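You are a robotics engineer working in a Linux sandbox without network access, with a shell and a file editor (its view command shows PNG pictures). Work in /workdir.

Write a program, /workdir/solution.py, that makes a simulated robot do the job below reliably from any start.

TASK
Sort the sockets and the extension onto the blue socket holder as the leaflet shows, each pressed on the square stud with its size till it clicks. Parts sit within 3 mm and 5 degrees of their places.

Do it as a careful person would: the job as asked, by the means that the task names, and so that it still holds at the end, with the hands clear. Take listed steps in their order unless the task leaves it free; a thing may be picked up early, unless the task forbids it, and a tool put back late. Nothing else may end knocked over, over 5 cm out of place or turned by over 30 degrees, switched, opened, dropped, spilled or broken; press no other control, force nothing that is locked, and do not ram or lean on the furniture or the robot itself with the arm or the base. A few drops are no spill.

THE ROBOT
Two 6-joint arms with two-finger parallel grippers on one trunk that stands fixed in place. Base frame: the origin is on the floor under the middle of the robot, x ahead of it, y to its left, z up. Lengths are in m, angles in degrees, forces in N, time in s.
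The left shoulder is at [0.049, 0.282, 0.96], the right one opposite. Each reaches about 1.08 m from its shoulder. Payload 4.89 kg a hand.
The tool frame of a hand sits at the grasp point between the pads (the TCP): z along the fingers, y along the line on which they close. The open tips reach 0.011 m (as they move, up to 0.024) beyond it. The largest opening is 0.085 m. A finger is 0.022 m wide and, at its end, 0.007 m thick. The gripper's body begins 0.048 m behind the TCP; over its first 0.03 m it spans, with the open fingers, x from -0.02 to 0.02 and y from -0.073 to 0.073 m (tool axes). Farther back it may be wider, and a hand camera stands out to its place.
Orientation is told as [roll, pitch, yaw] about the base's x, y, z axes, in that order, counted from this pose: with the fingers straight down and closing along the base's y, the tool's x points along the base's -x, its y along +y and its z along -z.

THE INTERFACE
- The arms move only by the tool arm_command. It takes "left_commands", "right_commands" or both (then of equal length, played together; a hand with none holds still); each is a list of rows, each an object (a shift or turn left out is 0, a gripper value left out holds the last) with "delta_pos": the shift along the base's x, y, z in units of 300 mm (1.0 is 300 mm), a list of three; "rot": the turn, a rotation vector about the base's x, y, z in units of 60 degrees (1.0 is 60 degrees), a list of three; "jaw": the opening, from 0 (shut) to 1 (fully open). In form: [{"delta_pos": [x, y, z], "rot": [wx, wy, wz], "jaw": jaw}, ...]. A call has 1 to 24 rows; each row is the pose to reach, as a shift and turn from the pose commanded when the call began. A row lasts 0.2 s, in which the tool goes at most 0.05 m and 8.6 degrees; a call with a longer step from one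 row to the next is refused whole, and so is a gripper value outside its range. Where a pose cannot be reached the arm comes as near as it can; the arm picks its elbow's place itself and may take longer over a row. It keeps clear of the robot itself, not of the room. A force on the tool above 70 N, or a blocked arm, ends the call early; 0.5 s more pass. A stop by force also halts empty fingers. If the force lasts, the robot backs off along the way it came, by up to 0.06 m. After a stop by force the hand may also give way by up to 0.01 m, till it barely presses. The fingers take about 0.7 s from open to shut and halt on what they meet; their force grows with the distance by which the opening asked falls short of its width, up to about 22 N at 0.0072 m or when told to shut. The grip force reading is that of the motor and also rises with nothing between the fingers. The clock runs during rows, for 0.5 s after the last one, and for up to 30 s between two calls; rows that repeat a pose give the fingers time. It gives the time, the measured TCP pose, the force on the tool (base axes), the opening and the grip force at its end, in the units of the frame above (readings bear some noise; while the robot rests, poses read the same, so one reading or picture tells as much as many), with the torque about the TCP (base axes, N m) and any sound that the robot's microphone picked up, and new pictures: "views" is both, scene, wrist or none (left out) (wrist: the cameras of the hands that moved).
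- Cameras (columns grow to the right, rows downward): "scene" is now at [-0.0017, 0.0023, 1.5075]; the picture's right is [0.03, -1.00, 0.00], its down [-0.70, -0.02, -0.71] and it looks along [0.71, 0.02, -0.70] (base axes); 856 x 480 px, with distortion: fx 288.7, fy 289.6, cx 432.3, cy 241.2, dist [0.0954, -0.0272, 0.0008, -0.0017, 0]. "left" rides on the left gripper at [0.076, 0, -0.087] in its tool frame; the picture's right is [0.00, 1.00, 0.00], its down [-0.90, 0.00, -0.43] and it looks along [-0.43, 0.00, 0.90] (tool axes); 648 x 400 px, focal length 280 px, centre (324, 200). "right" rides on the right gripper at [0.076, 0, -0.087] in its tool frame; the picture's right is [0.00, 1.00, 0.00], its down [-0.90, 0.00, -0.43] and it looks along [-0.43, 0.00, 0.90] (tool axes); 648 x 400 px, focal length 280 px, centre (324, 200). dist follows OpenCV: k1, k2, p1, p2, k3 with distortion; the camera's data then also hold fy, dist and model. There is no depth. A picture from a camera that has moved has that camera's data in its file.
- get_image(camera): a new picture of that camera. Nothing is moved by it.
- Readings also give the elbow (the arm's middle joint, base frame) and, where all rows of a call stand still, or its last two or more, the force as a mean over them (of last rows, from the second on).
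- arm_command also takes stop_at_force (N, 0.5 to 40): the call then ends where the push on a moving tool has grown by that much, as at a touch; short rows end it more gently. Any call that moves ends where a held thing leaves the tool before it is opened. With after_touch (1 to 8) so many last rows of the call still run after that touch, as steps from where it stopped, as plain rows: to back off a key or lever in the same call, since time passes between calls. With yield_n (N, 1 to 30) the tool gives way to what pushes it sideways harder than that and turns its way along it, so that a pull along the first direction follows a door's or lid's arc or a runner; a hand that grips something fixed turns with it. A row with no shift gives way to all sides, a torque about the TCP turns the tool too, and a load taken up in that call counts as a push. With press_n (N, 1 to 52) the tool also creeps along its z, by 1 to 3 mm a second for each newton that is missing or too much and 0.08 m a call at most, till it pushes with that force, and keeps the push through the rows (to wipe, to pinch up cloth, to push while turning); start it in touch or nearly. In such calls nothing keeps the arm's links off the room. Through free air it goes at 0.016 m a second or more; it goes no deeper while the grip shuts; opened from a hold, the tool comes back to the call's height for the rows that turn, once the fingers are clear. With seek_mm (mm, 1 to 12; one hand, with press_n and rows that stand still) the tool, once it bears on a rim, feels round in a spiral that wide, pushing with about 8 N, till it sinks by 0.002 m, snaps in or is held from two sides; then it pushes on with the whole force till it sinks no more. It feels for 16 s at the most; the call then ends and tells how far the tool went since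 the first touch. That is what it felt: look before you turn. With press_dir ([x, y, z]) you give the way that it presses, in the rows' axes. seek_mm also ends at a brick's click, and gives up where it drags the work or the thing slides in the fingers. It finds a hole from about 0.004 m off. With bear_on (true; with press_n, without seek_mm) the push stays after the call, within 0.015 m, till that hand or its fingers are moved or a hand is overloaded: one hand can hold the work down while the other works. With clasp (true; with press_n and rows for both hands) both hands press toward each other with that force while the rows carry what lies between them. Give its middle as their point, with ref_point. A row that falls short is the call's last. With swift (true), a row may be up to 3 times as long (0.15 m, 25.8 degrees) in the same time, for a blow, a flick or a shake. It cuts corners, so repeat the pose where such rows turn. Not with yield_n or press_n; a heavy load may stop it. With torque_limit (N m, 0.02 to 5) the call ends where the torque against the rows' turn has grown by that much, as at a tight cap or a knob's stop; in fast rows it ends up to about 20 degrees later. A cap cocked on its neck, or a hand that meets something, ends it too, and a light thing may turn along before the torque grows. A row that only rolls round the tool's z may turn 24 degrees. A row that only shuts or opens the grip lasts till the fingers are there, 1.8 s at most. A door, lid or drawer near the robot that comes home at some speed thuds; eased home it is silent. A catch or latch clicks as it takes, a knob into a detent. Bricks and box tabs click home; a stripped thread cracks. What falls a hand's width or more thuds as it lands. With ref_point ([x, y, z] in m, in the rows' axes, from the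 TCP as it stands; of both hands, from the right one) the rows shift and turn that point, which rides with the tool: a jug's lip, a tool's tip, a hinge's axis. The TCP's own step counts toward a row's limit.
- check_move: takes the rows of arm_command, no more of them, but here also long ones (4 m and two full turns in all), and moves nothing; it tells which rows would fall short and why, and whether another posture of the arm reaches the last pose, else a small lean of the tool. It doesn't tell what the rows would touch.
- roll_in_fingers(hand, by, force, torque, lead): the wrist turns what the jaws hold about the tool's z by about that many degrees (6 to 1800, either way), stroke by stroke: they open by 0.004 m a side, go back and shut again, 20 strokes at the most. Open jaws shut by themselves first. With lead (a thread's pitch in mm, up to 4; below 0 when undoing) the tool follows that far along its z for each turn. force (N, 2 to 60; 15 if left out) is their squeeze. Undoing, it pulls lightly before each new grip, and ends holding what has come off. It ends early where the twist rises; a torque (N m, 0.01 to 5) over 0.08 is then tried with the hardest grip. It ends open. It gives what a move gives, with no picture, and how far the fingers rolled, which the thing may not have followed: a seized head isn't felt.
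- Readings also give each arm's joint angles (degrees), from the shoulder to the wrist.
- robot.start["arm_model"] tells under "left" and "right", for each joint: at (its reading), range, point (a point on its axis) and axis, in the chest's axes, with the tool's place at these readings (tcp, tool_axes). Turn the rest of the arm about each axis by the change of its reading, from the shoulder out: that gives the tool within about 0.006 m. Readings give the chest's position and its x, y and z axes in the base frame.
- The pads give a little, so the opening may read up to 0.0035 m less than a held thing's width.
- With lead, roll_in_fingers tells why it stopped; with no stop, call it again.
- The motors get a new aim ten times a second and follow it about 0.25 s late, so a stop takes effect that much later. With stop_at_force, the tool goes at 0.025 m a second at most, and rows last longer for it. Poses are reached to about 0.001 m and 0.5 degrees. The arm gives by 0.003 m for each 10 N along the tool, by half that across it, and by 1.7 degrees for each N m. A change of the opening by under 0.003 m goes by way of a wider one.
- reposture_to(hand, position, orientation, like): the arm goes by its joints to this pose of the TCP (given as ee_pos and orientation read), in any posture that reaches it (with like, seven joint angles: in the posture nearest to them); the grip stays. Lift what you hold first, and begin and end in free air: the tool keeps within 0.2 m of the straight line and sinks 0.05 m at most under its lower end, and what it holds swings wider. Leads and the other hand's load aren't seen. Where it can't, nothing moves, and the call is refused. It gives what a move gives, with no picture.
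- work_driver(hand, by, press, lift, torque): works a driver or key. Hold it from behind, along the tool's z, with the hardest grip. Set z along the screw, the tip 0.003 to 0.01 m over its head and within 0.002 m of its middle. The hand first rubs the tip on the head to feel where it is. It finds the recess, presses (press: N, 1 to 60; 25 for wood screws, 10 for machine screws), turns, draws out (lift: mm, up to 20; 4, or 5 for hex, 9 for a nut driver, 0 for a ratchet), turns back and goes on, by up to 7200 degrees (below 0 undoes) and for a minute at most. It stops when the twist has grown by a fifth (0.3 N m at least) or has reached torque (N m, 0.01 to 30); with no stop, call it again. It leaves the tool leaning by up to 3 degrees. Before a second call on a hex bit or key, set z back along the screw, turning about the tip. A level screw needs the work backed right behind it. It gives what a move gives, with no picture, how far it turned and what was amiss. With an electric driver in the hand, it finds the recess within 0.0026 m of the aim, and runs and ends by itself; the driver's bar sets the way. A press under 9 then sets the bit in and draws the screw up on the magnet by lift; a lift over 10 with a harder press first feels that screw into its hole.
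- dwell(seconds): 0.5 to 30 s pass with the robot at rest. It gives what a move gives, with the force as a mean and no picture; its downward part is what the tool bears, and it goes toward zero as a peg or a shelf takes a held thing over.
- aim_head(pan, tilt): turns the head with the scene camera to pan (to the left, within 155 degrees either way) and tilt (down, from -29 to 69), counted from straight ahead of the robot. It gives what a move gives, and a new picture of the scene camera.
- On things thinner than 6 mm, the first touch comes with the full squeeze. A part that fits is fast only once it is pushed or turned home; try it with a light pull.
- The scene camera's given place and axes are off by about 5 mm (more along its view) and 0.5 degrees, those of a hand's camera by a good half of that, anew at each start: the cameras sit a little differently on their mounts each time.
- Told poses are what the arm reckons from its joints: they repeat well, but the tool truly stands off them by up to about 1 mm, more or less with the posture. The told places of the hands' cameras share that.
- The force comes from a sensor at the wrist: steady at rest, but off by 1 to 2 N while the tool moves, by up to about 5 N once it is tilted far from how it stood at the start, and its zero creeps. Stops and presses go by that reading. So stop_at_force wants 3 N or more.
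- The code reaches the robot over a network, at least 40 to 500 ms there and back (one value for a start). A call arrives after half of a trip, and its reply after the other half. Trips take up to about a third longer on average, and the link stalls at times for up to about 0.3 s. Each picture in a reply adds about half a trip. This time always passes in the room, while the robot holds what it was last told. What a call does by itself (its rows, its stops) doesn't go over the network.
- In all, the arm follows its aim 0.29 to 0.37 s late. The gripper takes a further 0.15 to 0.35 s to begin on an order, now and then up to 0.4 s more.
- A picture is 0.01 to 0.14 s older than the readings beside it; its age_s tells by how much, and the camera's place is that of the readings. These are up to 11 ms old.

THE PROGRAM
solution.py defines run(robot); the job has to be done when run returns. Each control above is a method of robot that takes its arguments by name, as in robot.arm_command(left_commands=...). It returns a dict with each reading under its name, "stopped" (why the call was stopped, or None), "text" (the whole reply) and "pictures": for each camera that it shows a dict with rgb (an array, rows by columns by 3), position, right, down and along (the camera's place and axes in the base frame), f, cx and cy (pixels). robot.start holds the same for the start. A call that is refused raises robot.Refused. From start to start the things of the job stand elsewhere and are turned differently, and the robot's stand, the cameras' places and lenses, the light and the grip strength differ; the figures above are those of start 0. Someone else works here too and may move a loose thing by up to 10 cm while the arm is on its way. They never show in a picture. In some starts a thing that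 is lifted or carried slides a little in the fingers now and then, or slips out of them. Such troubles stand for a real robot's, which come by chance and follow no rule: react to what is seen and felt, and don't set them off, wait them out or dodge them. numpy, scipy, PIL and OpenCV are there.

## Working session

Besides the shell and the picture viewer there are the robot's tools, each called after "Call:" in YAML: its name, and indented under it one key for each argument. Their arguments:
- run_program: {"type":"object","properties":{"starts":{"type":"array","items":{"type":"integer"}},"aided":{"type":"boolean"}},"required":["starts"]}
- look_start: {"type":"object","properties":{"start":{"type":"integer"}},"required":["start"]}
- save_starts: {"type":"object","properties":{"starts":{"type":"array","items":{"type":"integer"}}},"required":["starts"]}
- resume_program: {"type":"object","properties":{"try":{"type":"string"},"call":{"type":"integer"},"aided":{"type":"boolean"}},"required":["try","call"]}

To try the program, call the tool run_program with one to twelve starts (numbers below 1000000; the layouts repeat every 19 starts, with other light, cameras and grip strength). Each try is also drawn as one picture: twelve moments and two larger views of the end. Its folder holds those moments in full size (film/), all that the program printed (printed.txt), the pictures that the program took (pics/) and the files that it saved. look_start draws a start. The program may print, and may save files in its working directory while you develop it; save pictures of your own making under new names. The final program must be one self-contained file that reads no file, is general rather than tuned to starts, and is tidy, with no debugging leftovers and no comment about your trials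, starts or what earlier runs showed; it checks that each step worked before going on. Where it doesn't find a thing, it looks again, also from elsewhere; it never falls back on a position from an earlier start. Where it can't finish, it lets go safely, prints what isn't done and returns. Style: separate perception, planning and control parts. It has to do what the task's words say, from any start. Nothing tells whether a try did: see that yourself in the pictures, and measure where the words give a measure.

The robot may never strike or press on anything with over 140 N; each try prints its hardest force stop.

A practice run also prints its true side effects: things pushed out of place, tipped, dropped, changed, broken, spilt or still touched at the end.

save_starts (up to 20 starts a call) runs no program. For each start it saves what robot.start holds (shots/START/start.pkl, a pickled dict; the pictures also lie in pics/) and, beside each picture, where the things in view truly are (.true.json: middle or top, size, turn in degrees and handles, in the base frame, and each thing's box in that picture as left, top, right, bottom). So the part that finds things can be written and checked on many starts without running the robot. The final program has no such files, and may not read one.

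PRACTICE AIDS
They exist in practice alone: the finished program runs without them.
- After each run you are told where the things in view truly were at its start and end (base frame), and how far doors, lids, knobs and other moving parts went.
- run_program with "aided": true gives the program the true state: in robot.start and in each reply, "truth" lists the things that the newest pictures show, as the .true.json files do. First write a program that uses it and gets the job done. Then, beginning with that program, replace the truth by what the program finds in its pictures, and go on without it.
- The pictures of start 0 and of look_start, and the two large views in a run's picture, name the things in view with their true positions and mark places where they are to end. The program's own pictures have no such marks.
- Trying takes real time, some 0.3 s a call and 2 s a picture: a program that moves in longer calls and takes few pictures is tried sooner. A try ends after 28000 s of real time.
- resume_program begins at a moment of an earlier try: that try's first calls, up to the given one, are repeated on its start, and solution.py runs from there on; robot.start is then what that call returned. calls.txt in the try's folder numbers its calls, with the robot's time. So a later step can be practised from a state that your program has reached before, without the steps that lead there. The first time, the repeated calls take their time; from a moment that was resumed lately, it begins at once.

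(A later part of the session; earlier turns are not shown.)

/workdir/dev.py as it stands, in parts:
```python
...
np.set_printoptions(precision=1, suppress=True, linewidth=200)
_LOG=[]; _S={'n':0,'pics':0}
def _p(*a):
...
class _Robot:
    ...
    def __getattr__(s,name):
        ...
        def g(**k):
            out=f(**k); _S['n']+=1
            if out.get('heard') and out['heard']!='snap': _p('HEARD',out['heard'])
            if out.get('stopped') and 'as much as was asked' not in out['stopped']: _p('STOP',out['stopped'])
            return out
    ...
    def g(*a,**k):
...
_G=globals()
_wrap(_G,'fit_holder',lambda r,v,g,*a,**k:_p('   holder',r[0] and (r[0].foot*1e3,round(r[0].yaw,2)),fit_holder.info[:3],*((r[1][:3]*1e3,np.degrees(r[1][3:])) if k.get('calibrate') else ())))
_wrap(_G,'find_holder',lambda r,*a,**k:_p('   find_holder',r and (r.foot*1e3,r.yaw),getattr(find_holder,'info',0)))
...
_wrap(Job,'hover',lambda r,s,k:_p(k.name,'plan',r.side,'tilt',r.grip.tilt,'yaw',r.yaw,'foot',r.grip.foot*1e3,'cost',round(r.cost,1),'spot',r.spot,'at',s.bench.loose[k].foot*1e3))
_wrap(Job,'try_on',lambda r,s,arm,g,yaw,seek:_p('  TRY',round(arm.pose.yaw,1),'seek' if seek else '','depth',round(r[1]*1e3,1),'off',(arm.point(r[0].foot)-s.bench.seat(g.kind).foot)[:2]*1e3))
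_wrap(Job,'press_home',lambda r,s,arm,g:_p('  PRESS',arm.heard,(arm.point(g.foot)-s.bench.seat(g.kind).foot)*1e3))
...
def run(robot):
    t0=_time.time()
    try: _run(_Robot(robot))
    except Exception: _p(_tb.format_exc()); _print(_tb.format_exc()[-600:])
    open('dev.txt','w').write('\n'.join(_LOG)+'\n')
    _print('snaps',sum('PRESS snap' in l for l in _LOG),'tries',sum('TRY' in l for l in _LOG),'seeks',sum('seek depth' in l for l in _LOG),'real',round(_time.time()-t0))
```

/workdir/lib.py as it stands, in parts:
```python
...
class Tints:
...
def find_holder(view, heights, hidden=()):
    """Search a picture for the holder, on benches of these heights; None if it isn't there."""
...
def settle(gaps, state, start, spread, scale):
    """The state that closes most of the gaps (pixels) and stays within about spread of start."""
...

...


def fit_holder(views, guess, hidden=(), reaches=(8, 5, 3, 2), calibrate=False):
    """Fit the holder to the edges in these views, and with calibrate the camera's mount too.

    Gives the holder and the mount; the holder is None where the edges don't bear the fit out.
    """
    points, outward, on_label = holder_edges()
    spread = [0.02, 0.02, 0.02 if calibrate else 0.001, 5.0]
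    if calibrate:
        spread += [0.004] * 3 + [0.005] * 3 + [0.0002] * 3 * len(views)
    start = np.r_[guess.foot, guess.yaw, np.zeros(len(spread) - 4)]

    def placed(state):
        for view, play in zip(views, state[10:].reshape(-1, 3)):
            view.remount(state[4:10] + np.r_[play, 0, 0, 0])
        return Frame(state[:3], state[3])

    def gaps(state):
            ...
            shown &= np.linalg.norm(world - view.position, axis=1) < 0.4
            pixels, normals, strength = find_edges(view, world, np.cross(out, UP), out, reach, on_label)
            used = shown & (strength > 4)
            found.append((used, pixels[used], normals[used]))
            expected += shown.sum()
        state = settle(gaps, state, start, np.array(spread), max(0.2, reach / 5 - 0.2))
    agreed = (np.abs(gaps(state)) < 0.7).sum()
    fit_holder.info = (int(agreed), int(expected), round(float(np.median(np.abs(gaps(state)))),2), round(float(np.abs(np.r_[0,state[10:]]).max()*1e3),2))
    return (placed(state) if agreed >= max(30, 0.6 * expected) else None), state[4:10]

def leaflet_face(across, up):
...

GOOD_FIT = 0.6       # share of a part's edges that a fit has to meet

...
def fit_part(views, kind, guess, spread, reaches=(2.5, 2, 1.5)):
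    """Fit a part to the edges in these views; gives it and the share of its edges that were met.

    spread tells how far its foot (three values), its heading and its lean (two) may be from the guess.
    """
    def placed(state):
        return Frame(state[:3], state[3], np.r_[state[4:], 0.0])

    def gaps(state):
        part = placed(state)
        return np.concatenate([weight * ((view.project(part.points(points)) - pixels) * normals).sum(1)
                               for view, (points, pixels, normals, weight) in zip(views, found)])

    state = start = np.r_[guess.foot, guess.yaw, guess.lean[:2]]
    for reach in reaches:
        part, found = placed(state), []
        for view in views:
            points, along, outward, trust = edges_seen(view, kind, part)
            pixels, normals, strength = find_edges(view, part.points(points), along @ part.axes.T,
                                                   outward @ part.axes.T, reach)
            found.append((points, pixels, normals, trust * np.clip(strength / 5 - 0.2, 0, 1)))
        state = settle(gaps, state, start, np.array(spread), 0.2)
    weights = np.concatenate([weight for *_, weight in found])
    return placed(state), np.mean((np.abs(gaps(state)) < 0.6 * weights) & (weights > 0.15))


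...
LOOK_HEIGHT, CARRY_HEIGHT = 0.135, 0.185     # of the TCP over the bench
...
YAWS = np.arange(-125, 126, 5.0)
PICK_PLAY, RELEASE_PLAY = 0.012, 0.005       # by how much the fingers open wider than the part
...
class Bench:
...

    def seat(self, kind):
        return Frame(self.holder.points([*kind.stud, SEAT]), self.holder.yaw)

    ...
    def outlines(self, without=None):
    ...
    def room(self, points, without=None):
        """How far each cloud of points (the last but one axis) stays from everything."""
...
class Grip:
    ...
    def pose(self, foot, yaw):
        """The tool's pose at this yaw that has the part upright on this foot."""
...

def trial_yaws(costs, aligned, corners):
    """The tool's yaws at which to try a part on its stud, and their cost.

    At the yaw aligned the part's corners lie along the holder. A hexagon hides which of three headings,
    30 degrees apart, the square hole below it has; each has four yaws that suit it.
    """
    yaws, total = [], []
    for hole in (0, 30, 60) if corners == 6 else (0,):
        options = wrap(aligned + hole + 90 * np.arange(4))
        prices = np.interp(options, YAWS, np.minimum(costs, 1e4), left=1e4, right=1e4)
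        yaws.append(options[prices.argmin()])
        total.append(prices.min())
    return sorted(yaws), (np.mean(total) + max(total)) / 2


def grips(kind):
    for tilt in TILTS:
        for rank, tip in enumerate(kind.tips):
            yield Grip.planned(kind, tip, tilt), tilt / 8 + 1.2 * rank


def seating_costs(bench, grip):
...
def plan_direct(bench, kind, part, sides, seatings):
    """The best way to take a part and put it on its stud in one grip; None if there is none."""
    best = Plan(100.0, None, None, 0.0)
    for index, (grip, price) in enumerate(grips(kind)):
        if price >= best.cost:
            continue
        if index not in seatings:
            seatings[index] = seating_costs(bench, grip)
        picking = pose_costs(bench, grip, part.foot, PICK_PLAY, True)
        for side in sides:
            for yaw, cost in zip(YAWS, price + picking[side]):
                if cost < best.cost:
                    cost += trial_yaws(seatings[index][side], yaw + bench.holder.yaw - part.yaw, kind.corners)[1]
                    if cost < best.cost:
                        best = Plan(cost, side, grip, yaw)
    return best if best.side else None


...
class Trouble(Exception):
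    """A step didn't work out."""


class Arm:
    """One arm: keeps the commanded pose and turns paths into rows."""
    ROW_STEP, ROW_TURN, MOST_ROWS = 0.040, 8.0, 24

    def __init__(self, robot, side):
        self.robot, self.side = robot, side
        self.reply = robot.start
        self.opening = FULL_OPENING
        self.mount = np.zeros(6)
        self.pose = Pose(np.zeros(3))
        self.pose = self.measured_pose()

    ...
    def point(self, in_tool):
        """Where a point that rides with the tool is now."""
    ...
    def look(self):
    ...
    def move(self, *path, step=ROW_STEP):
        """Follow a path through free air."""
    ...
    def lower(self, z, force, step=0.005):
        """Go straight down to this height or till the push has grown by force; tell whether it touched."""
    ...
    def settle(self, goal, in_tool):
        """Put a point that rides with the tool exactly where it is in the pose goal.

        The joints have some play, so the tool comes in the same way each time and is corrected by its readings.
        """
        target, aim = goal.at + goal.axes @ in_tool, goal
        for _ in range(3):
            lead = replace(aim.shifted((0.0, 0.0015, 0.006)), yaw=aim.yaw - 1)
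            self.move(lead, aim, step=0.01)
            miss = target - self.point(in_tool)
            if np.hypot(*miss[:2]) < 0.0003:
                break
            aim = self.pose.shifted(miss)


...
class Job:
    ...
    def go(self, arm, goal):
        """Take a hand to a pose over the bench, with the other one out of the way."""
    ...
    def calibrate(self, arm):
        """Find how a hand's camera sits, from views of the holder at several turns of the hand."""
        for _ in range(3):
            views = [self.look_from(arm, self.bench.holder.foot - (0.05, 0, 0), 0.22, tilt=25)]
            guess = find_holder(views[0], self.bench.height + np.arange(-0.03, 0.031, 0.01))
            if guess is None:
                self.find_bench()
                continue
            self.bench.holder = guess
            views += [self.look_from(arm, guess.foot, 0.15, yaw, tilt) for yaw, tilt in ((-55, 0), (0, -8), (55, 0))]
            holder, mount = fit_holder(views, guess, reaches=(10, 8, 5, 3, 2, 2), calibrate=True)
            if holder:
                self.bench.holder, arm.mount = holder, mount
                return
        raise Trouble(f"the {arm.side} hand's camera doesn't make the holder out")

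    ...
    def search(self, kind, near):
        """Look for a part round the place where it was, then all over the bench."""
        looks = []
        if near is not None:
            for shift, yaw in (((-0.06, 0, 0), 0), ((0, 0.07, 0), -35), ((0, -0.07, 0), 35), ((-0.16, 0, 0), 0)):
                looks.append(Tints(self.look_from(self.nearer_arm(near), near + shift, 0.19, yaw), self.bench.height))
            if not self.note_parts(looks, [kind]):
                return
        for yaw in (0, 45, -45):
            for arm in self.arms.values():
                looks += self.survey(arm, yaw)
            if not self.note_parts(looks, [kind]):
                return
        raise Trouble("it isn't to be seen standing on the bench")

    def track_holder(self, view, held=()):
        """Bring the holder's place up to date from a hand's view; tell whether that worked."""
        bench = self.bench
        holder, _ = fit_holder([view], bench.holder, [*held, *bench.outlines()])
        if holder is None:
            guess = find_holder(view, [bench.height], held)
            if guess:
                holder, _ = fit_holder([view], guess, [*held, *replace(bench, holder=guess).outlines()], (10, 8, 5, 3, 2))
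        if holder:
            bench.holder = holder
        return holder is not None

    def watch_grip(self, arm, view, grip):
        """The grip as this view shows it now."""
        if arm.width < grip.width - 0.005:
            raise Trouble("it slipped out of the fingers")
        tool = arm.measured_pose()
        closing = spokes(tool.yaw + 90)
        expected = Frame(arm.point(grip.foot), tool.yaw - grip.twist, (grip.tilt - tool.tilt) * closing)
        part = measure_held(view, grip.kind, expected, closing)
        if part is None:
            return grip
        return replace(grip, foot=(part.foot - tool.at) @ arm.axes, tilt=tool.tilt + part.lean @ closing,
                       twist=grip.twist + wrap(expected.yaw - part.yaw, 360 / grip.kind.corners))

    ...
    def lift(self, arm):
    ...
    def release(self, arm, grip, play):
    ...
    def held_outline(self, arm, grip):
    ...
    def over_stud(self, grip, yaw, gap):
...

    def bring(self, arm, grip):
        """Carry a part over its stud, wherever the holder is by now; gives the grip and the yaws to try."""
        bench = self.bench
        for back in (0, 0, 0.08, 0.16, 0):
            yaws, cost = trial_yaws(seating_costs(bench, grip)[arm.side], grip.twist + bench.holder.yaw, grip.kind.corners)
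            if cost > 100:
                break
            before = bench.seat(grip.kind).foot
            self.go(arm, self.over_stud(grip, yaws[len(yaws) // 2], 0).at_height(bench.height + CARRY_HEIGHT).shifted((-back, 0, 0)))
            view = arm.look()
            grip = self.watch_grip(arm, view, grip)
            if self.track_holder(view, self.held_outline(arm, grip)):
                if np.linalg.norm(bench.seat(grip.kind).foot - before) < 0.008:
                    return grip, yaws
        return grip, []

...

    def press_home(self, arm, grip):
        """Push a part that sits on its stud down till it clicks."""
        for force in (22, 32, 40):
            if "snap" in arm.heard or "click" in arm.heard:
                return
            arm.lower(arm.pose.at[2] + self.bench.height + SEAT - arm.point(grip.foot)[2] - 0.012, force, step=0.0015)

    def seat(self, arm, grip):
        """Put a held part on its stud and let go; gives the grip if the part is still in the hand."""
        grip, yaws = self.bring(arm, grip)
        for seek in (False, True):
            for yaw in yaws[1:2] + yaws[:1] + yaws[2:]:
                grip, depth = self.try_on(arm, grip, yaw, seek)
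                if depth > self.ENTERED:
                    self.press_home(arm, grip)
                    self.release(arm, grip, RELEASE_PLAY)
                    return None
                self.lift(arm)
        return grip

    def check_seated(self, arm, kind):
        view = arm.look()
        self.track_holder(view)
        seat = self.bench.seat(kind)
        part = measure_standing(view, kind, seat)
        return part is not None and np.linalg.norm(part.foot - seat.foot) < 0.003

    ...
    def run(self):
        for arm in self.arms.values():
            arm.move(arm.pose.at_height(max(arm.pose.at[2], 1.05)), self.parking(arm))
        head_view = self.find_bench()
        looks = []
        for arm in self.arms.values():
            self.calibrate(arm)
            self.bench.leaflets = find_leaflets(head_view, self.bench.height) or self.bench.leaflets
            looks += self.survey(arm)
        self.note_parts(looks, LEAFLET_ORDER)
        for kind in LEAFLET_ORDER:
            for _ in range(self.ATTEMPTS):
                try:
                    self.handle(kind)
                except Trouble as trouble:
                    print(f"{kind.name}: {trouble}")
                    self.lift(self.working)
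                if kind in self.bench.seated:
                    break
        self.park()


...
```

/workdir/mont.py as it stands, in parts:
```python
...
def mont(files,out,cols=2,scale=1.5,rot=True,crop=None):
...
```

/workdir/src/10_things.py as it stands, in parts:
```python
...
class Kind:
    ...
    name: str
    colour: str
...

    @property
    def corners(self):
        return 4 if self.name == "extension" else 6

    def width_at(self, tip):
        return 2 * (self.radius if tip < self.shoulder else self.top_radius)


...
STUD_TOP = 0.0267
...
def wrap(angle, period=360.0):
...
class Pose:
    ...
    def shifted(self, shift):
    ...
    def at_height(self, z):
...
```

```bash
cd /workdir && python3 - <<'E'
def sub(f,a,b):
    s=open(f).read(); assert s.count(a)==1,(f,a,s.count(a)); open(f,'w').write(s.replace(a,b))
def between(f,a,b,new):
    s=open(f).read(); i=s.index(a); j=s.index(b,i); open(f,'w').write(s[:i]+new+s[j:])
P='src/30_parts.py'
sub(P,'GOOD_FIT = 0.6 ','GOOD_FIT = 0.55')
sub(P,'''        part, found = placed(state), []
        for view in views:
            points, along, outward, trust''','''        part, found, distinct = placed(state), [], []
        for view in views:
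            points, along, outward, trust''')
sub(P,'''np.clip(strength / 5 - 0.2, 0, 1)))
''','''np.clip(strength / 5 - 0.2, 0, 1)))
            distinct += list(strength > 5.5)
''')
sub(P,'(np.abs(gaps(state)) < 0.6 * weights) & (weights > 0.15))','(np.abs(gaps(state)) < 0.6 * weights) & distinct)')
V='src/20_view.py'
sub(V,'''    Gives the holder and the mount; the holder is None where the edges don't bear the fit out.
''','''    Gives the share of the holder's edges that were met, the holder and the mount.
''')
sub(V,'''    return (placed(state) if agreed >= max(30, 0.6 * expected) else None), state[4:10]
''','''    return agreed / max(expected, 40), placed(state), state[4:10]

''')
sub(V,"spread = [0.02, 0.02, 0.02 if calibrate else 0.001, 5.0]","spread = [0.02, 0.02, 0.02 if calibrate else 0.001, 5.0 if reaches[0] > 3 else 0.1]")
L='src/40_plan.py'
between(L,'def trial_yaws','def grips','''def seating_yaw(costs, aligned):
    """Of the tool's four yaws, a quarter turn apart, that suit a square hole, the best one and its cost."""
    options = wrap(aligned + 90 * np.arange(4))
    prices = np.interp(options, YAWS, np.minimum(costs, 1e4), left=1e4, right=1e4)
    return options[prices.argmin()], prices.min()


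''')
sub(L,'''                    cost += trial_yaws(seatings[index][side], yaw + bench.holder.yaw - part.yaw, kind.corners)[1]
''','''                    aligned = yaw + bench.holder.yaw - part.yaw
                    prices = [seating_yaw(seatings[index][side], aligned + hole)[1] for hole in kind.holes]
                    cost += (np.mean(prices) + max(prices)) / 2
''')
sub('src/10_things.py','''    def width_at(''','''    @property
    def holes(self):
        """The turns against its corners that the square hole in its foot may have; a hexagon hides which."""
        return (0, 30, 60) if self.corners == 6 else (0,)

    def width_at(''')
A='src/50_arm.py'
sub(A,'''    """A step didn't work out."""
''','''    """A step didn't work out."""


class Dropped(Trouble):
    """A part left the fingers."""
''')
sub(A,'''        self.mount = np.zeros(6)
''','''        self.mount = np.zeros(6)
        self.holder = None       # where this arm last saw the holder
''')
sub(A,'for _ in range(3):\n            lead','for _ in range(2):\n            lead')
J='src/60_job.py'
sub(J,'''            holder, mount = fit_holder(views, guess, reaches=(10, 8, 5, 3, 2, 2), calibrate=True)
            if holder:
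                self.bench.holder, arm.mount = holder, mount
''','''            share, holder, mount = fit_holder(views, guess, reaches=(10, 8, 5, 3, 2, 2), calibrate=True)
            if share >= GOOD_FIT:
                self.bench.holder, arm.holder, arm.mount = holder, holder, mount
''')
between(J,'    def track_holder','    def watch_grip','''    def track_holder(self, arm, view, held=()):
        """Bring the holder's place up to date from a hand's view; tell whether that worked."""
        bench = self.bench

        def fit(guess, reaches):
            return fit_holder([view], guess, [*held, *replace(bench, holder=guess).outlines()], reaches)[:2]

        fits = [fit(arm.holder, (2.5, 2, 2))]
        if fits[0][0] < 0.85:
            fits += [fit(bench.holder, reaches) for reaches in ((4, 3, 2), (8, 5, 3, 2))]
        if max(share for share, _ in fits) < 0.6:
            guess = find_holder(view, [bench.height], held)
            fits += [fit(guess, (10, 8, 5, 3, 2))] if guess else []
        share, holder = max(fits, key=lambda fitted: fitted[0])
        if share >= 0.6:
            bench.holder = arm.holder = holder
        return share >= 0.6

''')
sub(J,'raise Trouble("it slipped out of the fingers")','raise Dropped("it slipped out of the fingers")')
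between(J,'    def bring','    def press_home','''    def aim(self, arm, grip, hole):
        """The tool's yaw at which a hole with this turn suits the stud; None if the hand has no room."""
        yaw, cost = seating_yaw(seating_costs(self.bench, grip)[arm.side], grip.twist + self.bench.holder.yaw + hole)
        return yaw if cost < 100 else None

    def bring(self, arm, grip, hole):
        """Carry a part high over its stud, wherever the holder is by now; gives the grip and the tool's yaw."""
        bench = self.bench
        for back in (0, 0, 0.08, 0.16, 0, 0):
            yaw, before = self.aim(arm, grip, hole), bench.seat(grip.kind).foot
            if yaw is None:
                return grip, None
            self.go(arm, self.over_stud(grip, yaw, 0).at_height(bench.height + CARRY_HEIGHT).shifted((-back, 0, 0)))
            view = arm.look()
            grip = self.watch_grip(arm, view, grip)
            if self.track_holder(arm, view, self.held_outline(arm, grip)):
                if np.linalg.norm(bench.seat(grip.kind).foot - before) < 0.008:
                    return grip, self.aim(arm, grip, hole)
        raise Trouble("the holder isn't to be seen from above")

    def approach(self, arm, grip, hole):
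        """Bring a part to just over its stud; gives the grip and the tool's yaw, None where it can't be done."""
        bench = self.bench
        for chances in (2, 1, 0):
            grip, yaw = self.bring(arm, grip, hole)
            if yaw is None:
                break
            start, before = self.over_stud(grip, yaw, 0.009), bench.seat(grip.kind).foot
            arm.move(start.at_height(arm.pose.at[2]))
            if not arm.lower(start.at[2], force=6):
                view = arm.look()
                grip = self.watch_grip(arm, view, grip)
                seen = self.track_holder(arm, view, self.held_outline(arm, grip))
                if (seen or not chances) and np.linalg.norm(bench.seat(grip.kind).foot - before) < 0.004:
                    return grip, yaw + wrap(grip.twist + bench.holder.yaw + hole - yaw, 90)
            self.lift(arm)
        return grip, None

    def try_on(self, arm, grip, yaw, seek):
        """Lower a part on its stud at this yaw of the tool; gives how deep its foot went."""
        arm.settle(self.over_stud(grip, yaw, 0.003), grip.foot)
        top = self.bench.height + STUD_TOP
        arm.lower(arm.pose.at[2] - 0.009, force=5, step=0.001)
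        if seek and top - arm.point(grip.foot)[2] < self.ENTERED:
            arm.seek()
        return top - arm.point(grip.foot)[2]

''')
between(J,'    def seat(self','    def check_seated','''    def seat(self, arm, grip):
        """Put a held part on its stud and let go; gives the grip if the part is still in the hand."""
        bench = self.bench
        depths = {hole: -abs(wrap(grip.twist + bench.holder.yaw + hole, 90)) for hole in grip.kind.holes}
        for seek in (False, False, True):
            for hole in sorted(depths, key=depths.get, reverse=True):
                grip, yaw = self.approach(arm, grip, hole)
                if yaw is None:
                    continue
                depths[hole] = self.try_on(arm, grip, yaw, seek)
                if depths[hole] > self.ENTERED:
                    self.press_home(arm, grip)
                    self.release(arm, grip, RELEASE_PLAY)
                    return None
                self.lift(arm)
        return grip

''')
sub(J,'        self.track_holder(view)\n','        self.track_holder(arm, view)\n')
sub(J,'''                if kind in self.bench.seated:
''','''                    if kind not in self.bench.loose and not isinstance(trouble, Dropped):
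                        break
                if kind in self.bench.seated:
''')
sub(J,'''        for yaw in (0, 45, -45):
            for arm''','''        for yaw in (0,):
            for arm''')
D='dev.py'
sub(D,"_p('   holder',r[0] and (r[0].foot*1e3,round(r[0].yaw,2)),fit_holder.info[:3],*((r[1][:3]*1e3,np.degrees(r[1][3:]))","_p('   holder',r[1].foot*1e3,round(r[1].yaw,2),round(r[0],2),fit_holder.info[1:3],*((r[2][:3]*1e3,np.degrees(r[2][3:]))")
sub(D,"round(r[1]*1e3,1),'off',(arm.point(r[0].foot)","round(r*1e3,1),'off',(arm.point(g.foot)")
sub(D,"            if out.get('heard') and","            _CALLS.append((name,k,{a:b for a,b in out.items() if a not in ('pictures','text')}))\n            if out.get('heard') and")
sub(D,"_LOG=[];","_LOG=[]; _CALLS=[];")
sub(D,"    open('dev.txt'","    _pickle.dump(_CALLS,open('calls.pkl','wb'))\n    open('dev.txt'")
E
./mk.sh; python3 -m pyflakes lib.py 2>/dev/null; python3 -c "import solution"; sed -n '/def handle/,$p' src/60_job.py
```

```text
    def handle(self, kind):
        """One go at a part: from the bench to its stud, or to a better spot."""
        plan = self.hover(kind)
        arm, home = self.arms[plan.side], self.bench.loose[kind].foot
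        grip = self.pick(arm, plan)
        del self.bench.loose[kind]
        self.lift(arm)
        if plan.spot is not None:
            self.put_down(arm, grip, plan.spot, plan.spot_yaw)
            return
        grip = self.seat(arm, grip)
        if grip:
            self.put_down(arm, grip, home, plan.yaw)
            raise Trouble("it didn't go on its stud")
        self.bench.seated.append(kind)
        if not self.check_seated(arm, kind):
            print(kind.name, "does not look seated")

    def run(self):
        for arm in self.arms.values():
            arm.move(arm.pose.at_height(max(arm.pose.at[2], 1.05)), self.parking(arm))
        head_view = self.find_bench()
        looks = []
        for arm in self.arms.values():
            self.calibrate(arm)
            self.bench.leaflets = find_leaflets(head_view, self.bench.height) or self.bench.leaflets
            looks += self.survey(arm)
        self.note_parts(looks, LEAFLET_ORDER)
        for kind in LEAFLET_ORDER:
            for _ in range(self.ATTEMPTS):
                try:
                    self.handle(kind)
                except Trouble as trouble:
                    print(f"{kind.name}: {trouble}")
                    self.lift(self.working)
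                    if kind not in self.bench.loose and not isinstance(trouble, Dropped):
                        break
                if kind in self.bench.seated:
                    break
        self.park()


def run(robot):
    Job(robot).run()
```

Call:
run_program:
  starts: [32,33,34,35,36,37,38,39]
  aided: true

```text
start 32: the program ran to its end; ended at 64 s after 27 calls; force stops 0; side effects: none; picture: runs/014_start32/film.png
truly, at the start (base frame, m): socket holder middle [0.804, 0.186, 0.753], turned -92.0 degrees; banded short socket middle [0.612, 0.077, 0.759], turned -19.0 degrees; banded short socket middle [0.673, 0.135, 0.759], turned 92.0 degrees; banded short socket middle [0.765, -0.031, 0.759], turned 157.0 degrees; banded short socket middle [0.627, 0.247, 0.759], turned 176.0 degrees; banded short socket middle [0.767, -0.176, 0.759], turned 73.0 degrees; banded short socket middle [0.609, 0.145, 0.759], turned 48.0 degrees; banded short socket middle [0.752, -0.257, 0.759], turned -119.0 degrees; banded deep socket middle [0.605, 0.423, 0.778], turned 139.0 degrees; banded deep socket middle [0.827, -0.143, 0.778], turned -40.0 degrees; banded deep socket middle [0.692, 0.385, 0.778], turned 8.0 degrees; banded deep socket middle [0.762, -0.1, 0.778], turned 63.0 degrees; banded short extension middle [0.627, 0.371, 0.777], turned -131.0 degrees; maxi fuse middle [0.666, -0.38, 0.765], turned -90.0 degrees; maxi fuse middle [0.712, -0.38, 0.765], turned -90.0 degrees; maxi fuse middle [0.758, -0.38, 0.765], turned -90.0 degrees
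truly, at the end (base frame, m): socket holder middle [0.804, 0.186, 0.753], turned -92.0 degrees; banded short socket middle [0.612, 0.077, 0.759], turned -19.0 degrees; banded short socket middle [0.673, 0.135, 0.759], turned 92.0 degrees; banded short socket middle [0.765, -0.031, 0.759], turned 157.0 degrees; banded short socket middle [0.627, 0.247, 0.759], turned 176.0 degrees; banded short socket middle [0.767, -0.176, 0.759], turned 73.0 degrees; banded short socket middle [0.609, 0.145, 0.759], turned 48.0 degrees; banded short socket middle [0.752, -0.257, 0.759], turned -119.0 degrees; banded deep socket middle [0.605, 0.423, 0.778], turned 139.0 degrees; banded deep socket middle [0.827, -0.143, 0.778], turned -40.0 degrees; banded deep socket middle [0.692, 0.385, 0.778], turned 8.0 degrees; banded deep socket middle [0.762, -0.1, 0.778], turned 63.0 degrees; banded short extension middle [0.627, 0.371, 0.777], turned -131.0 degrees; socket set leaflet middle [1.03, 0.12, 0.873], turned -93.0 degrees; clear panel lid middle [0.612, -0.58, 0.77], turned -90.0 degrees; maxi fuse middle [0.666, -0.38, 0.765], turned -90.0 degrees
Traceback (most recent call last):
  File "solution.py", line 1406, in run
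    try: _run(_Robot(robot))
         ~~~~^^^^^^^^^^^^^^^
  File "solution.py", line 1364, in run
    Job(robot).run()
    ~~~~~~~~~~~~~~^^
  File "solution.py", line 1345, in run
    self.calibrate(arm)
    ~~~~~~~~~~~~~~^^^^^
  File "solution.py", line 1100, in calibrate
    raise Trouble(f"the {arm.side} hand's camera doesn't make the holder out")
<run_path>.Trouble: the left hand's camera doesn't make the holder out

snaps 0 tries 0 seeks 0 real 71

start 33: the program ran to its end; ended at 912 s after 415 calls; force stops 0; side effects: none; picture: runs/014_start33/film.png
truly, at the start (base frame, m): socket holder middle [0.749, -0.077, 0.753], turned -90.0 degrees; banded short socket middle [0.687, -0.277, 0.759], turned 93.0 degrees; banded short socket middle [0.778, 0.198, 0.759], turned 144.0 degrees; banded short socket middle [0.761, -0.321, 0.759], turned -123.0 degrees; banded short socket middle [0.8, 0.123, 0.759], turned 75.0 degrees; banded short socket middle [0.85, -0.105, 0.759], turned -74.0 degrees; banded short socket middle [0.601, 0.04, 0.759], turned 42.0 degrees; banded short socket middle [0.624, -0.044, 0.759], turned -30.0 degrees; banded deep socket middle [0.655, 0.182, 0.778], turned -167.0 degrees; banded deep socket middle [0.704, -0.353, 0.778], turned -174.0 degrees; banded deep socket middle [0.903, 0.249, 0.778], turned -112.0 degrees; banded deep socket middle [0.924, -0.329, 0.778], turned -7.0 degrees; banded short extension middle [0.771, 0.265, 0.777], turned -80.0 degrees; maxi fuse middle [0.666, -0.53, 0.765], turned -90.0 degrees; maxi fuse middle [0.712, -0.53, 0.765], turned -90.0 degrees; maxi fuse middle [0.758, -0.53, 0.765], turned -90.0 degrees
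truly, at the end (base frame, m): socket holder middle [0.749, -0.077, 0.753], turned -90.0 degrees; banded short socket middle [0.724, 0.055, 0.775], turned 91.0 degrees; banded short socket middle [0.724, 0.011, 0.775], turned 89.0 degrees; banded short socket middle [0.724, -0.033, 0.775], turned -91.0 degrees; banded short socket middle [0.724, -0.077, 0.775], turned 89.0 degrees; banded short socket middle [0.86, -0.172, 0.759], turned 86.0 degrees; banded short socket middle [0.725, -0.165, 0.775], turned 0.0 degrees; banded short socket middle [0.725, -0.209, 0.775], turned -90.0 degrees; banded deep socket middle [0.789, 0.047, 0.794], turned 179.0 degrees; banded deep socket middle [0.789, -0.015, 0.794], turned -90.0 degrees; banded deep socket middle [0.789, -0.077, 0.794], turned -179.0 degrees; banded deep socket middle [0.79, -0.139, 0.794], turned -90.0 degrees; banded short extension middle [0.79, -0.201, 0.794], turned -90.0 degrees; maxi fuse middle [0.666, -0.53, 0.765], turned -90.0 degrees; clear panel lid middle [0.612, -0.73, 0.77], turned -90.0 degrees; maxi fuse middle [0.712, -0.53, 0.765], turned -90.0 degrees
socket 17: the right arm was stopped in row 1 (right hand): the held thing left the tool; the commanded pose is now the measured one
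snaps 11 tries 24 seeks 0 real 895

start 34: the program ran to its end; ended at 63 s after 15 calls; force stops 0; side effects: none; picture: runs/014_start34/film.png
truly, at the start (base frame, m): socket holder middle [0.666, 0.009, 0.753], turned -175.0 degrees; banded short socket middle [0.537, -0.146, 0.759], turned 11.0 degrees; banded short socket middle [0.725, 0.275, 0.759], turned -12.0 degrees; banded short socket middle [0.694, 0.118, 0.759], turned 98.0 degrees; banded short socket middle [0.528, 0.228, 0.759], turned -177.0 degrees; banded short socket middle [0.713, -0.258, 0.759], turned 147.0 degrees; banded short socket middle [0.635, 0.172, 0.759], turned -44.0 degrees; banded short socket middle [0.699, -0.113, 0.759], turned 116.0 degrees; banded deep socket middle [0.712, 0.351, 0.778], turned -40.0 degrees; banded deep socket middle [0.801, -0.133, 0.778], turned 29.0 degrees; banded deep socket middle [0.767, 0.495, 0.778], turned -8.0 degrees; banded deep socket middle [0.748, 0.201, 0.778], turned -78.0 degrees; banded short extension middle [0.777, 0.147, 0.777], turned -166.0 degrees; maxi fuse middle [0.616, -0.38, 0.765], turned -90.0 degrees; maxi fuse middle [0.662, -0.38, 0.765], turned -90.0 degrees; maxi fuse middle [0.708, -0.38, 0.765], turned -90.0 degrees
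truly, at the end (base frame, m): socket holder middle [0.666, 0.009, 0.753], turned -175.0 degrees; banded short socket middle [0.537, -0.146, 0.759], turned 11.0 degrees; banded short socket middle [0.725, 0.275, 0.759], turned -12.0 degrees; banded short socket middle [0.694, 0.118, 0.759], turned 98.0 degrees; banded short socket middle [0.528, 0.228, 0.759], turned -177.0 degrees; banded short socket middle [0.713, -0.258, 0.759], turned 147.0 degrees; banded short socket middle [0.635, 0.172, 0.759], turned -44.0 degrees; banded short socket middle [0.699, -0.113, 0.759], turned 116.0 degrees; banded deep socket middle [0.712, 0.351, 0.778], turned -40.0 degrees; banded deep socket middle [0.801, -0.133, 0.778], turned 29.0 degrees; banded deep socket middle [0.767, 0.495, 0.778], turned -8.0 degrees; banded deep socket middle [0.748, 0.201, 0.778], turned -78.0 degrees; banded short extension middle [0.777, 0.147, 0.777], turned -166.0 degrees; clear panel lid middle [0.562, -0.58, 0.77], turned -90.0 degrees; maxi fuse middle [0.616, -0.38, 0.765], turned -90.0 degrees; maxi fuse middle [0.662, -0.38, 0.765], turned -90.0 degrees
Traceback (most recent call last):
  File "solution.py", line 1406, in run
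    try: _run(_Robot(robot))
         ~~~~^^^^^^^^^^^^^^^
  File "solution.py", line 1364, in run
    Job(robot).run()
    ~~~~~~~~~~~~~~^^
  File "solution.py", line 1345, in run
    self.calibrate(arm)
    ~~~~~~~~~~~~~~^^^^^
  File "solution.py", line 1100, in calibrate
    raise Trouble(f"the {arm.side} hand's camera doesn't make the holder out")
<run_path>.Trouble: the left hand's camera doesn't make the holder out

snaps 0 tries 0 seeks 0 real 101

start 35: the program ran to its end; ended at 67 s after 27 calls; force stops 0; side effects: none; picture: runs/014_start35/film.png
truly, at the start (base frame, m): socket holder middle [0.673, -0.078, 0.753], turned 66.0 degrees; banded short socket middle [0.737, -0.294, 0.759], turned -14.0 degrees; banded short socket middle [0.459, -0.009, 0.759], turned -149.0 degrees; banded short socket middle [0.75, -0.393, 0.759], turned 110.0 degrees; banded short socket middle [0.642, 0.138, 0.759], turned 1.0 degrees; banded short socket middle [0.478, -0.246, 0.759], turned 32.0 degrees; banded short socket middle [0.483, 0.042, 0.759], turned 144.0 degrees; banded short socket middle [0.477, -0.387, 0.759], turned 3.0 degrees; banded deep socket middle [0.829, 0.269, 0.778], turned -25.0 degrees; banded deep socket middle [0.532, -0.457, 0.778], turned 2.0 degrees; banded deep socket middle [0.719, 0.156, 0.778], turned 157.0 degrees; banded deep socket middle [0.618, -0.341, 0.778], turned 148.0 degrees; banded short extension middle [0.594, 0.301, 0.777], turned 89.0 degrees; maxi fuse middle [0.612, -0.58, 0.765], turned -90.0 degrees; maxi fuse middle [0.566, -0.58, 0.765], turned -90.0 degrees; maxi fuse middle [0.658, -0.58, 0.765], turned -90.0 degrees
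truly, at the end (base frame, m): socket holder middle [0.673, -0.078, 0.753], turned 66.0 degrees; banded short socket middle [0.737, -0.294, 0.759], turned -14.0 degrees; banded short socket middle [0.459, -0.009, 0.759], turned -149.0 degrees; banded short socket middle [0.75, -0.393, 0.759], turned 110.0 degrees; banded short socket middle [0.642, 0.138, 0.759], turned 1.0 degrees; banded short socket middle [0.478, -0.246, 0.759], turned 32.0 degrees; banded short socket middle [0.483, 0.042, 0.759], turned 144.0 degrees; banded short socket middle [0.477, -0.387, 0.759], turned 3.0 degrees; banded deep socket middle [0.532, -0.457, 0.778], turned 2.0 degrees; banded deep socket middle [0.719, 0.156, 0.778], turned 157.0 degrees; banded deep socket middle [0.618, -0.341, 0.778], turned 148.0 degrees; socket set leaflet middle [0.933, -0.117, 0.873], turned -88.0 degrees; maxi fuse middle [0.566, -0.58, 0.765], turned -90.0 degrees; maxi fuse middle [0.612, -0.58, 0.765], turned -90.0 degrees; maxi fuse middle [0.658, -0.58, 0.765], turned -90.0 degrees; wooden fuse block middle [0.635, -0.58, 0.75], turned -90.0 degrees
Traceback (most recent call last):
  File "solution.py", line 1406, in run
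    try: _run(_Robot(robot))
         ~~~~^^^^^^^^^^^^^^^
  File "solution.py", line 1364, in run
    Job(robot).run()
    ~~~~~~~~~~~~~~^^
  File "solution.py", line 1345, in run
    self.calibrate(arm)
    ~~~~~~~~~~~~~~^^^^^
  File "solution.py", line 1100, in calibrate
    raise Trouble(f"the {arm.side} hand's camera doesn't make the holder out")
<run_path>.Trouble: the left hand's camera doesn't make the holder out

snaps 0 tries 0 seeks 0 real 75

start 36: the program ran to its end; ended at 327 s after 152 calls; force stops 0; side effects: none; picture: runs/014_start36/film.png
truly, at the start (base frame, m): socket holder middle [0.796, 0.034, 0.753], turned 95.0 degrees; banded short socket middle [0.642, -0.304, 0.759], turned 44.0 degrees; banded short socket middle [0.659, 0.247, 0.759], turned 133.0 degrees; banded short socket middle [0.786, -0.21, 0.759], turned 116.0 degrees; banded short socket middle [0.968, 0.225, 0.759], turned 92.0 degrees; banded short socket middle [0.928, -0.396, 0.759], turned 52.0 degrees; banded short socket middle [0.662, 0.1, 0.759], turned 44.0 degrees; banded short socket middle [0.655, -0.099, 0.759], turned 0.0 degrees; banded deep socket middle [0.741, 0.311, 0.778], turned -158.0 degrees; banded deep socket middle [0.904, -0.282, 0.778], turned 81.0 degrees; banded deep socket middle [1.015, 0.189, 0.778], turned 7.0 degrees; banded deep socket middle [0.68, -0.164, 0.778], turned -72.0 degrees; banded short extension middle [0.887, 0.275, 0.777], turned -102.0 degrees
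truly, at the end (base frame, m): socket holder middle [0.796, 0.034, 0.753], turned 95.0 degrees; banded short socket middle [0.642, -0.304, 0.759], turned 44.0 degrees; banded short socket middle [0.659, 0.247, 0.759], turned 133.0 degrees; banded short socket middle [0.786, -0.21, 0.759], turned 116.0 degrees; banded short socket middle [0.968, 0.225, 0.759], turned 92.0 degrees; banded short socket middle [0.928, -0.396, 0.759], turned 52.0 degrees; banded short socket middle [0.662, 0.1, 0.759], turned 44.0 degrees; banded short socket middle [0.655, -0.099, 0.759], turned 0.0 degrees; banded deep socket middle [0.766, -0.093, 0.794], turned -175.0 degrees; banded deep socket middle [0.761, -0.031, 0.794], turned 5.0 degrees; banded deep socket middle [0.756, 0.03, 0.794], turned 3.0 degrees; banded deep socket middle [0.751, 0.092, 0.795], turned 5.0 degrees; banded short extension middle [0.765, 0.236, 0.75], turned 111.0 degrees; maxi fuse middle [0.716, -0.53, 0.765], turned -90.0 degrees; clear panel lid middle [0.662, -0.73, 0.77], turned -90.0 degrees; socket set leaflet middle [1.063, -0.141, 0.873], turned -88.0 degrees
extension: it slipped out of the fingers
~~~~~~~~~~^^
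  File "solution.py", line 1355, in run
    self.lift(self.working)
    ~~~~~~~~~^^^^^^^^^^^^^^
  File "solution.py", line 1220, in lift
    arm.move(arm.pose.at_height(max(arm.pose.at[2], self.bench.height + CARRY_HEIGHT)), step=0.025)
    ~~~~~~~~^^^^^^^^^^^^^^^^^^^^^^^^^^^^^^^^^^^^^^^^^^^^^^^^^^^^^^^^^^^^^^^^^^^^^^^^^^^^^^^^^^^^^^^
  File "solution.py", line 986, in move
    raise Trouble(f"the {self.side} arm was {self.reply['stopped']}")
<run_path>.Trouble: the left arm was stopped in row 1 (left hand): the held thing left the tool; the commanded pose is now the measured one

snaps 4 tries 5 seeks 0 real 333

start 37: the program ran to its end; ended at 784 s after 355 calls; force stops 0; side effects: none; picture: runs/014_start37/film.png
truly, at the start (base frame, m): socket holder middle [0.755, 0.077, 0.753], turned -86.0 degrees; banded short socket middle [0.631, 0.151, 0.759], turned -179.0 degrees; banded short socket middle [0.631, 0.384, 0.759], turned -1.0 degrees; banded short socket middle [0.812, -0.154, 0.759], turned 51.0 degrees; banded short socket middle [0.596, 0.028, 0.759], turned -169.0 degrees; banded short socket middle [0.606, -0.214, 0.759], turned 152.0 degrees; banded short socket middle [0.579, 0.236, 0.759], turned 178.0 degrees; banded short socket middle [0.628, -0.051, 0.759], turned -137.0 degrees; banded deep socket middle [0.636, 0.242, 0.778], turned 89.0 degrees; banded deep socket middle [0.744, -0.173, 0.778], turned -37.0 degrees; banded deep socket middle [0.983, 0.319, 0.778], turned 70.0 degrees; banded deep socket middle [0.872, -0.016, 0.778], turned -143.0 degrees; banded short extension middle [0.632, 0.432, 0.777], turned 22.0 degrees; maxi fuse middle [0.666, -0.43, 0.765], turned -90.0 degrees
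truly, at the end (base frame, m): socket holder middle [0.755, 0.077, 0.753], turned -86.0 degrees; banded short socket middle [0.72, 0.206, 0.775], turned -175.0 degrees; banded short socket middle [0.723, 0.162, 0.775], turned 4.0 degrees; banded short socket middle [0.811, -0.196, 0.752], turned -3.0 degrees; banded short socket middle [0.73, 0.075, 0.775], turned -176.0 degrees; banded short socket middle [0.733, 0.031, 0.775], turned 94.0 degrees; banded short socket middle [0.737, -0.013, 0.775], turned -175.0 degrees; banded short socket middle [0.74, -0.057, 0.775], turned -86.0 degrees; banded deep socket middle [0.785, 0.203, 0.795], turned 94.0 degrees; banded deep socket middle [0.744, -0.166, 0.778], turned -39.0 degrees; banded deep socket middle [0.795, 0.08, 0.794], turned 94.0 degrees; banded deep socket middle [0.8, 0.018, 0.794], turned -85.0 degrees; banded short extension middle [0.804, -0.044, 0.794], turned 4.0 degrees; clear panel lid middle [0.612, -0.63, 0.77], turned -90.0 degrees; maxi fuse middle [0.666, -0.43, 0.765], turned -90.0 degrees; maxi fuse middle [0.712, -0.43, 0.765], turned -90.0 degrees
deep socket 17: the left arm was stopped in row 8 (left hand): the held thing left the tool; the commanded pose is now the measured one
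socket 13: the right arm was stopped in row 9 (right hand): the held thing left the tool; the commanded pose is now the measured one
snaps 10 tries 18 seeks 0 real 796

start 38: the program ran to its end; ended at 54 s after 15 calls; force stops 0; side effects: none; picture: runs/014_start38/film.png
truly, at the start (base frame, m): socket holder middle [0.81, 0.116, 0.753], turned 174.0 degrees; banded short socket middle [0.74, -0.195, 0.759], turned -131.0 degrees; banded short socket middle [0.903, 0.399, 0.759], turned 26.0 degrees; banded short socket middle [0.769, -0.113, 0.759], turned 163.0 degrees; banded short socket middle [0.666, 0.29, 0.759], turned -152.0 degrees; banded short socket middle [0.87, -0.023, 0.759], turned -122.0 degrees; banded short socket middle [0.694, 0.338, 0.759], turned -178.0 degrees; banded short socket middle [0.759, -0.306, 0.759], turned 89.0 degrees; banded deep socket middle [0.922, 0.326, 0.778], turned 28.0 degrees; banded deep socket middle [0.812, -0.279, 0.778], turned 81.0 degrees; banded deep socket middle [0.849, 0.352, 0.778], turned -108.0 degrees; banded deep socket middle [0.783, -0.001, 0.778], turned -19.0 degrees; banded short extension middle [0.753, 0.282, 0.777], turned 82.0 degrees; maxi fuse middle [0.766, -0.43, 0.765], turned -90.0 degrees; maxi fuse middle [0.812, -0.43, 0.765], turned -90.0 degrees
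truly, at the end (base frame, m): socket holder middle [0.81, 0.116, 0.753], turned 174.0 degrees; banded short socket middle [0.74, -0.195, 0.759], turned -131.0 degrees; banded short socket middle [0.903, 0.399, 0.759], turned 26.0 degrees; banded short socket middle [0.769, -0.113, 0.759], turned 163.0 degrees; banded short socket middle [0.666, 0.29, 0.759], turned -152.0 degrees; banded short socket middle [0.87, -0.023, 0.759], turned -122.0 degrees; banded short socket middle [0.694, 0.338, 0.759], turned -178.0 degrees; banded short socket middle [0.759, -0.306, 0.759], turned 89.0 degrees; banded deep socket middle [0.922, 0.326, 0.778], turned 28.0 degrees; banded deep socket middle [0.812, -0.279, 0.778], turned 81.0 degrees; banded deep socket middle [0.849, 0.352, 0.778], turned -108.0 degrees; banded deep socket middle [0.783, -0.001, 0.778], turned -19.0 degrees; banded short extension middle [0.753, 0.282, 0.777], turned 82.0 degrees; clear panel lid middle [0.712, -0.63, 0.77], turned -90.0 degrees
Traceback (most recent call last):
  File "solution.py", line 1406, in run
    try: _run(_Robot(robot))
         ~~~~^^^^^^^^^^^^^^^
  File "solution.py", line 1364, in run
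    Job(robot).run()
    ~~~~~~~~~~~~~~^^
  File "solution.py", line 1345, in run
    self.calibrate(arm)
    ~~~~~~~~~~~~~~^^^^^
  File "solution.py", line 1100, in calibrate
    raise Trouble(f"the {arm.side} hand's camera doesn't make the holder out")
<run_path>.Trouble: the left hand's camera doesn't make the holder out

snaps 0 tries 0 seeks 0 real 77

start 39: the program ran to its end; ended at 65 s after 15 calls; force stops 0; side effects: none; picture: runs/014_start39/film.png
truly, at the start (base frame, m): socket holder middle [0.81, -0.03, 0.753], turned -90.0 degrees; banded short socket middle [0.672, 0.026, 0.759], turned 99.0 degrees; banded short socket middle [0.872, 0.278, 0.759], turned 63.0 degrees; banded short socket middle [0.927, -0.087, 0.759], turned 161.0 degrees; banded short socket middle [0.689, -0.091, 0.759], turned 70.0 degrees; banded short socket middle [0.865, -0.272, 0.759], turned -152.0 degrees; banded short socket middle [0.866, 0.21, 0.759], turned 115.0 degrees; banded short socket middle [0.697, 0.111, 0.759], turned -26.0 degrees; banded deep socket middle [0.619, 0.231, 0.778], turned 89.0 degrees; banded deep socket middle [0.787, -0.262, 0.778], turned -126.0 degrees; banded deep socket middle [0.633, 0.101, 0.778], turned 20.0 degrees; banded deep socket middle [0.837, -0.452, 0.778], turned -71.0 degrees; banded short extension middle [0.796, 0.194, 0.777], turned 120.0 degrees; maxi fuse middle [0.716, -0.53, 0.765], turned -90.0 degrees; maxi fuse middle [0.762, -0.53, 0.765], turned -90.0 degrees; maxi fuse middle [0.808, -0.53, 0.765], turned -90.0 degrees
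truly, at the end (base frame, m): socket holder middle [0.81, -0.03, 0.753], turned -90.0 degrees; banded short socket middle [0.672, 0.026, 0.759], turned 99.0 degrees; banded short socket middle [0.872, 0.278, 0.759], turned 63.0 degrees; banded short socket middle [0.927, -0.087, 0.759], turned 161.0 degrees; banded short socket middle [0.689, -0.091, 0.759], turned 70.0 degrees; banded short socket middle [0.865, -0.272, 0.759], turned -152.0 degrees; banded short socket middle [0.866, 0.21, 0.759], turned 115.0 degrees; banded short socket middle [0.697, 0.111, 0.759], turned -26.0 degrees; banded deep socket middle [0.619, 0.231, 0.778], turned 89.0 degrees; banded deep socket middle [0.787, -0.262, 0.778], turned -126.0 degrees; banded deep socket middle [0.633, 0.101, 0.778], turned 20.0 degrees; banded deep socket middle [0.837, -0.452, 0.778], turned -71.0 degrees; banded short extension middle [0.796, 0.194, 0.777], turned 120.0 degrees; maxi fuse middle [0.716, -0.53, 0.765], turned -90.0 degrees; clear panel lid middle [0.662, -0.73, 0.77], turned -90.0 degrees; maxi fuse middle [0.762, -0.53, 0.765], turned -90.0 degrees
Traceback (most recent call last):
  File "solution.py", line 1406, in run
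    try: _run(_Robot(robot))
         ~~~~^^^^^^^^^^^^^^^
  File "solution.py", line 1364, in run
    Job(robot).run()
    ~~~~~~~~~~~~~~^^
  File "solution.py", line 1345, in run
    self.calibrate(arm)
    ~~~~~~~~~~~~~~^^^^^
  File "solution.py", line 1100, in calibrate
    raise Trouble(f"the {arm.side} hand's camera doesn't make the holder out")
<run_path>.Trouble: the left hand's camera doesn't make the holder out

snaps 0 tries 0 seeks 0 real 96
```

```bash
cd /workdir; for s in 32 34 35 38 39; do echo == $s; grep -v '^ \|^Trace' runs/014_start$s/dev.txt | cut -c1-150 | head -12; ls runs/014_start$s/pics/*.png | sed 's/.*\///' | tr '\n' ' '; done; python3 -c "
from mont import *
import glob
F=[]
for s in (32,34,35,38,39):
    f=sorted(glob.glob(f'runs/014_start{s}/pics/*left.png')); F.append(f[1])
F.append(sorted(glob.glob('runs/014_start32/pics/*left.png'))[3])
mont(F,'pics/a.png',cols=2,scale=1)"
```

```text
== 32
[3]    find_holder (([832., 188., 700.]), (-93.0)) (0.49, ([0.1, 1. ]))
[5]    find_holder (([824., 208., 720.]), (-90.0)) (0.48, ([0.3, 0.6]))
[11]    holder [816.2 203.3 726.1] -90.8 0.21 (1034, 0.9) [ 2.8 12.1 -9.9] [-1.4  0.4  0.7]
[13]    find_holder (([824., 204., 720.]), (-93.0)) (0.48, ([0.1, 0.5]))
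[19]    holder [817.  202.5 724.8] -92.71 0.24 (1047, 0.88) [-0.9  7.8 -7.7] [-0.6  0.  -0.8]
[21]    find_holder (([824., 204., 720.]), (-90.0)) (0.47, ([0.4, 0.6]))
[27]    holder [811.8 196.  721.7] -91.91 0.21 (1061, 1.01) [13.6  5.9 -2.3] [-1.6  3.   0. ]
[27] Traceback (most recent call last):
<run_path>.Trouble: the left hand's camera doesn't make the holder out

000_left.png 000_right.png 000_scene.png 004_scene.png 007_left.png 009_left.png 012_left.png 014_left.png 017_left.png 019_left.png 022_left.png 024_left.png 027_left.png 029_left.png 032_left.png 034_left.png == 34
[3]    find_holder (([708.,   0., 680.]), (-177.0)) (0.54, ([0.2, 0.9]))
[5]    find_holder None (0.49, ([ 0.2, -0.1]))
[7]    find_holder (([708.,   0., 680.]), (-177.0)) (0.54, ([0.2, 0.9]))
[9]    find_holder None (0.5, ([0.2, 0. ]))
[11]    find_holder (([708.,   0., 680.]), (-177.0)) (0.54, ([0.2, 0.9]))
[13]    find_holder None (0.49, ([0.2, 0.1]))
[15]    find_holder (([708.,   0., 680.]), (-177.0)) (0.54, ([0.2, 0.9]))
[15] Traceback (most recent call last):
<run_path>.Trouble: the left hand's camera doesn't make the holder out

000_left.png 000_right.png 000_scene.png 004_scene.png 007_left.png 009_scene.png 012_left.png 015_scene.png 018_left.png 020_scene.png == 35
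[3]    find_holder (([688., -68., 720.]), (66.0)) (0.56, ([ 1. , -0.2]))
[5]    find_holder (([692., -64., 720.]), (69.0)) (0.55, ([ 0.7, -0.2]))
[11]    holder [683.3 -59.9 738.8] 65.29 0.47 (1026, 0.3) [-0.1 -0.1  4.6] [ 0.   0.1 -1.2]
[13]    find_holder (([692., -64., 720.]), (69.0)) (0.56, ([ 0.7, -0.1]))
[19]    holder [683.3 -59.8 738.4] 65.13 0.47 (1028, 0.28) [-0.1  0.1  5. ] [-0.1  0.1 -1.3]
[21]    find_holder (([692., -64., 720.]), (69.0)) (0.56, ([ 0.7, -0.2]))
[27]    holder [683.3 -63.1 741.8] 65.95 0.49 (1019, 0.26) [-0.9  2.9  2.6] [-0.   0.  -0.5]
[27] Traceback (most recent call last):
<run_path>.Trouble: the left hand's camera doesn't make the holder out

000_left.png 000_right.png 000_scene.png 004_scene.png 007_left.png 009_left.png 012_left.png 014_left.png 017_left.png 019_left.png 022_left.png 024_left.png 027_left.png 029_left.png 032_left.png 034_left.png == 38
[3]    find_holder (([860., 128., 680.]), (174.0)) (0.51, ([0.9, 0.1]))
[5]    find_holder None (0.43, ([-0.2, -0.1]))
[7]    find_holder (([860., 128., 680.]), (174.0)) (0.51, ([0.9, 0.1]))
[9]    find_holder None (0.44, ([-0.3, -0.1]))
[11]    find_holder (([860., 128., 680.]), (174.0)) (0.51, ([0.9, 0.1]))
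[13]    find_holder None (0.44, ([-0.2, -0.1]))
[15]    find_holder (([860., 128., 680.]), (174.0)) (0.51, ([0.9, 0.1]))
[15] Traceback (most recent call last):
<run_path>.Trouble: the left hand's camera doesn't make the holder out

000_left.png 000_right.png 000_scene.png 004_scene.png 007_left.png 009_scene.png 012_left.png 015_scene.png 018_left.png 021_scene.png == 39
[3]    find_holder (([840., -24., 720.]), (-90.0)) (0.48, ([0.1, 1. ]))
[5]    find_holder None (0.55, ([0.2, 0.4]))
[7]    find_holder (([840., -24., 720.]), (-90.0)) (0.48, ([0.1, 1. ]))
[9]    find_holder None (0.55, ([0.2, 0.4]))
[11]    find_holder (([840., -24., 720.]), (-90.0)) (0.48, ([0.2, 1. ]))
[13]    find_holder None (0.54, ([0.2, 0.4]))
[15]    find_holder (([840., -24., 720.]), (-90.0)) (0.48, ([0.1, 1. ]))
[15] Traceback (most recent call last):
<run_path>.Trouble: the left hand's camera doesn't make the holder out

000_left.png 000_right.png 000_scene.png 004_scene.png 007_left.png 010_scene.png 013_left.png 016_scene.png 019_left.png 022_scene.png 
```

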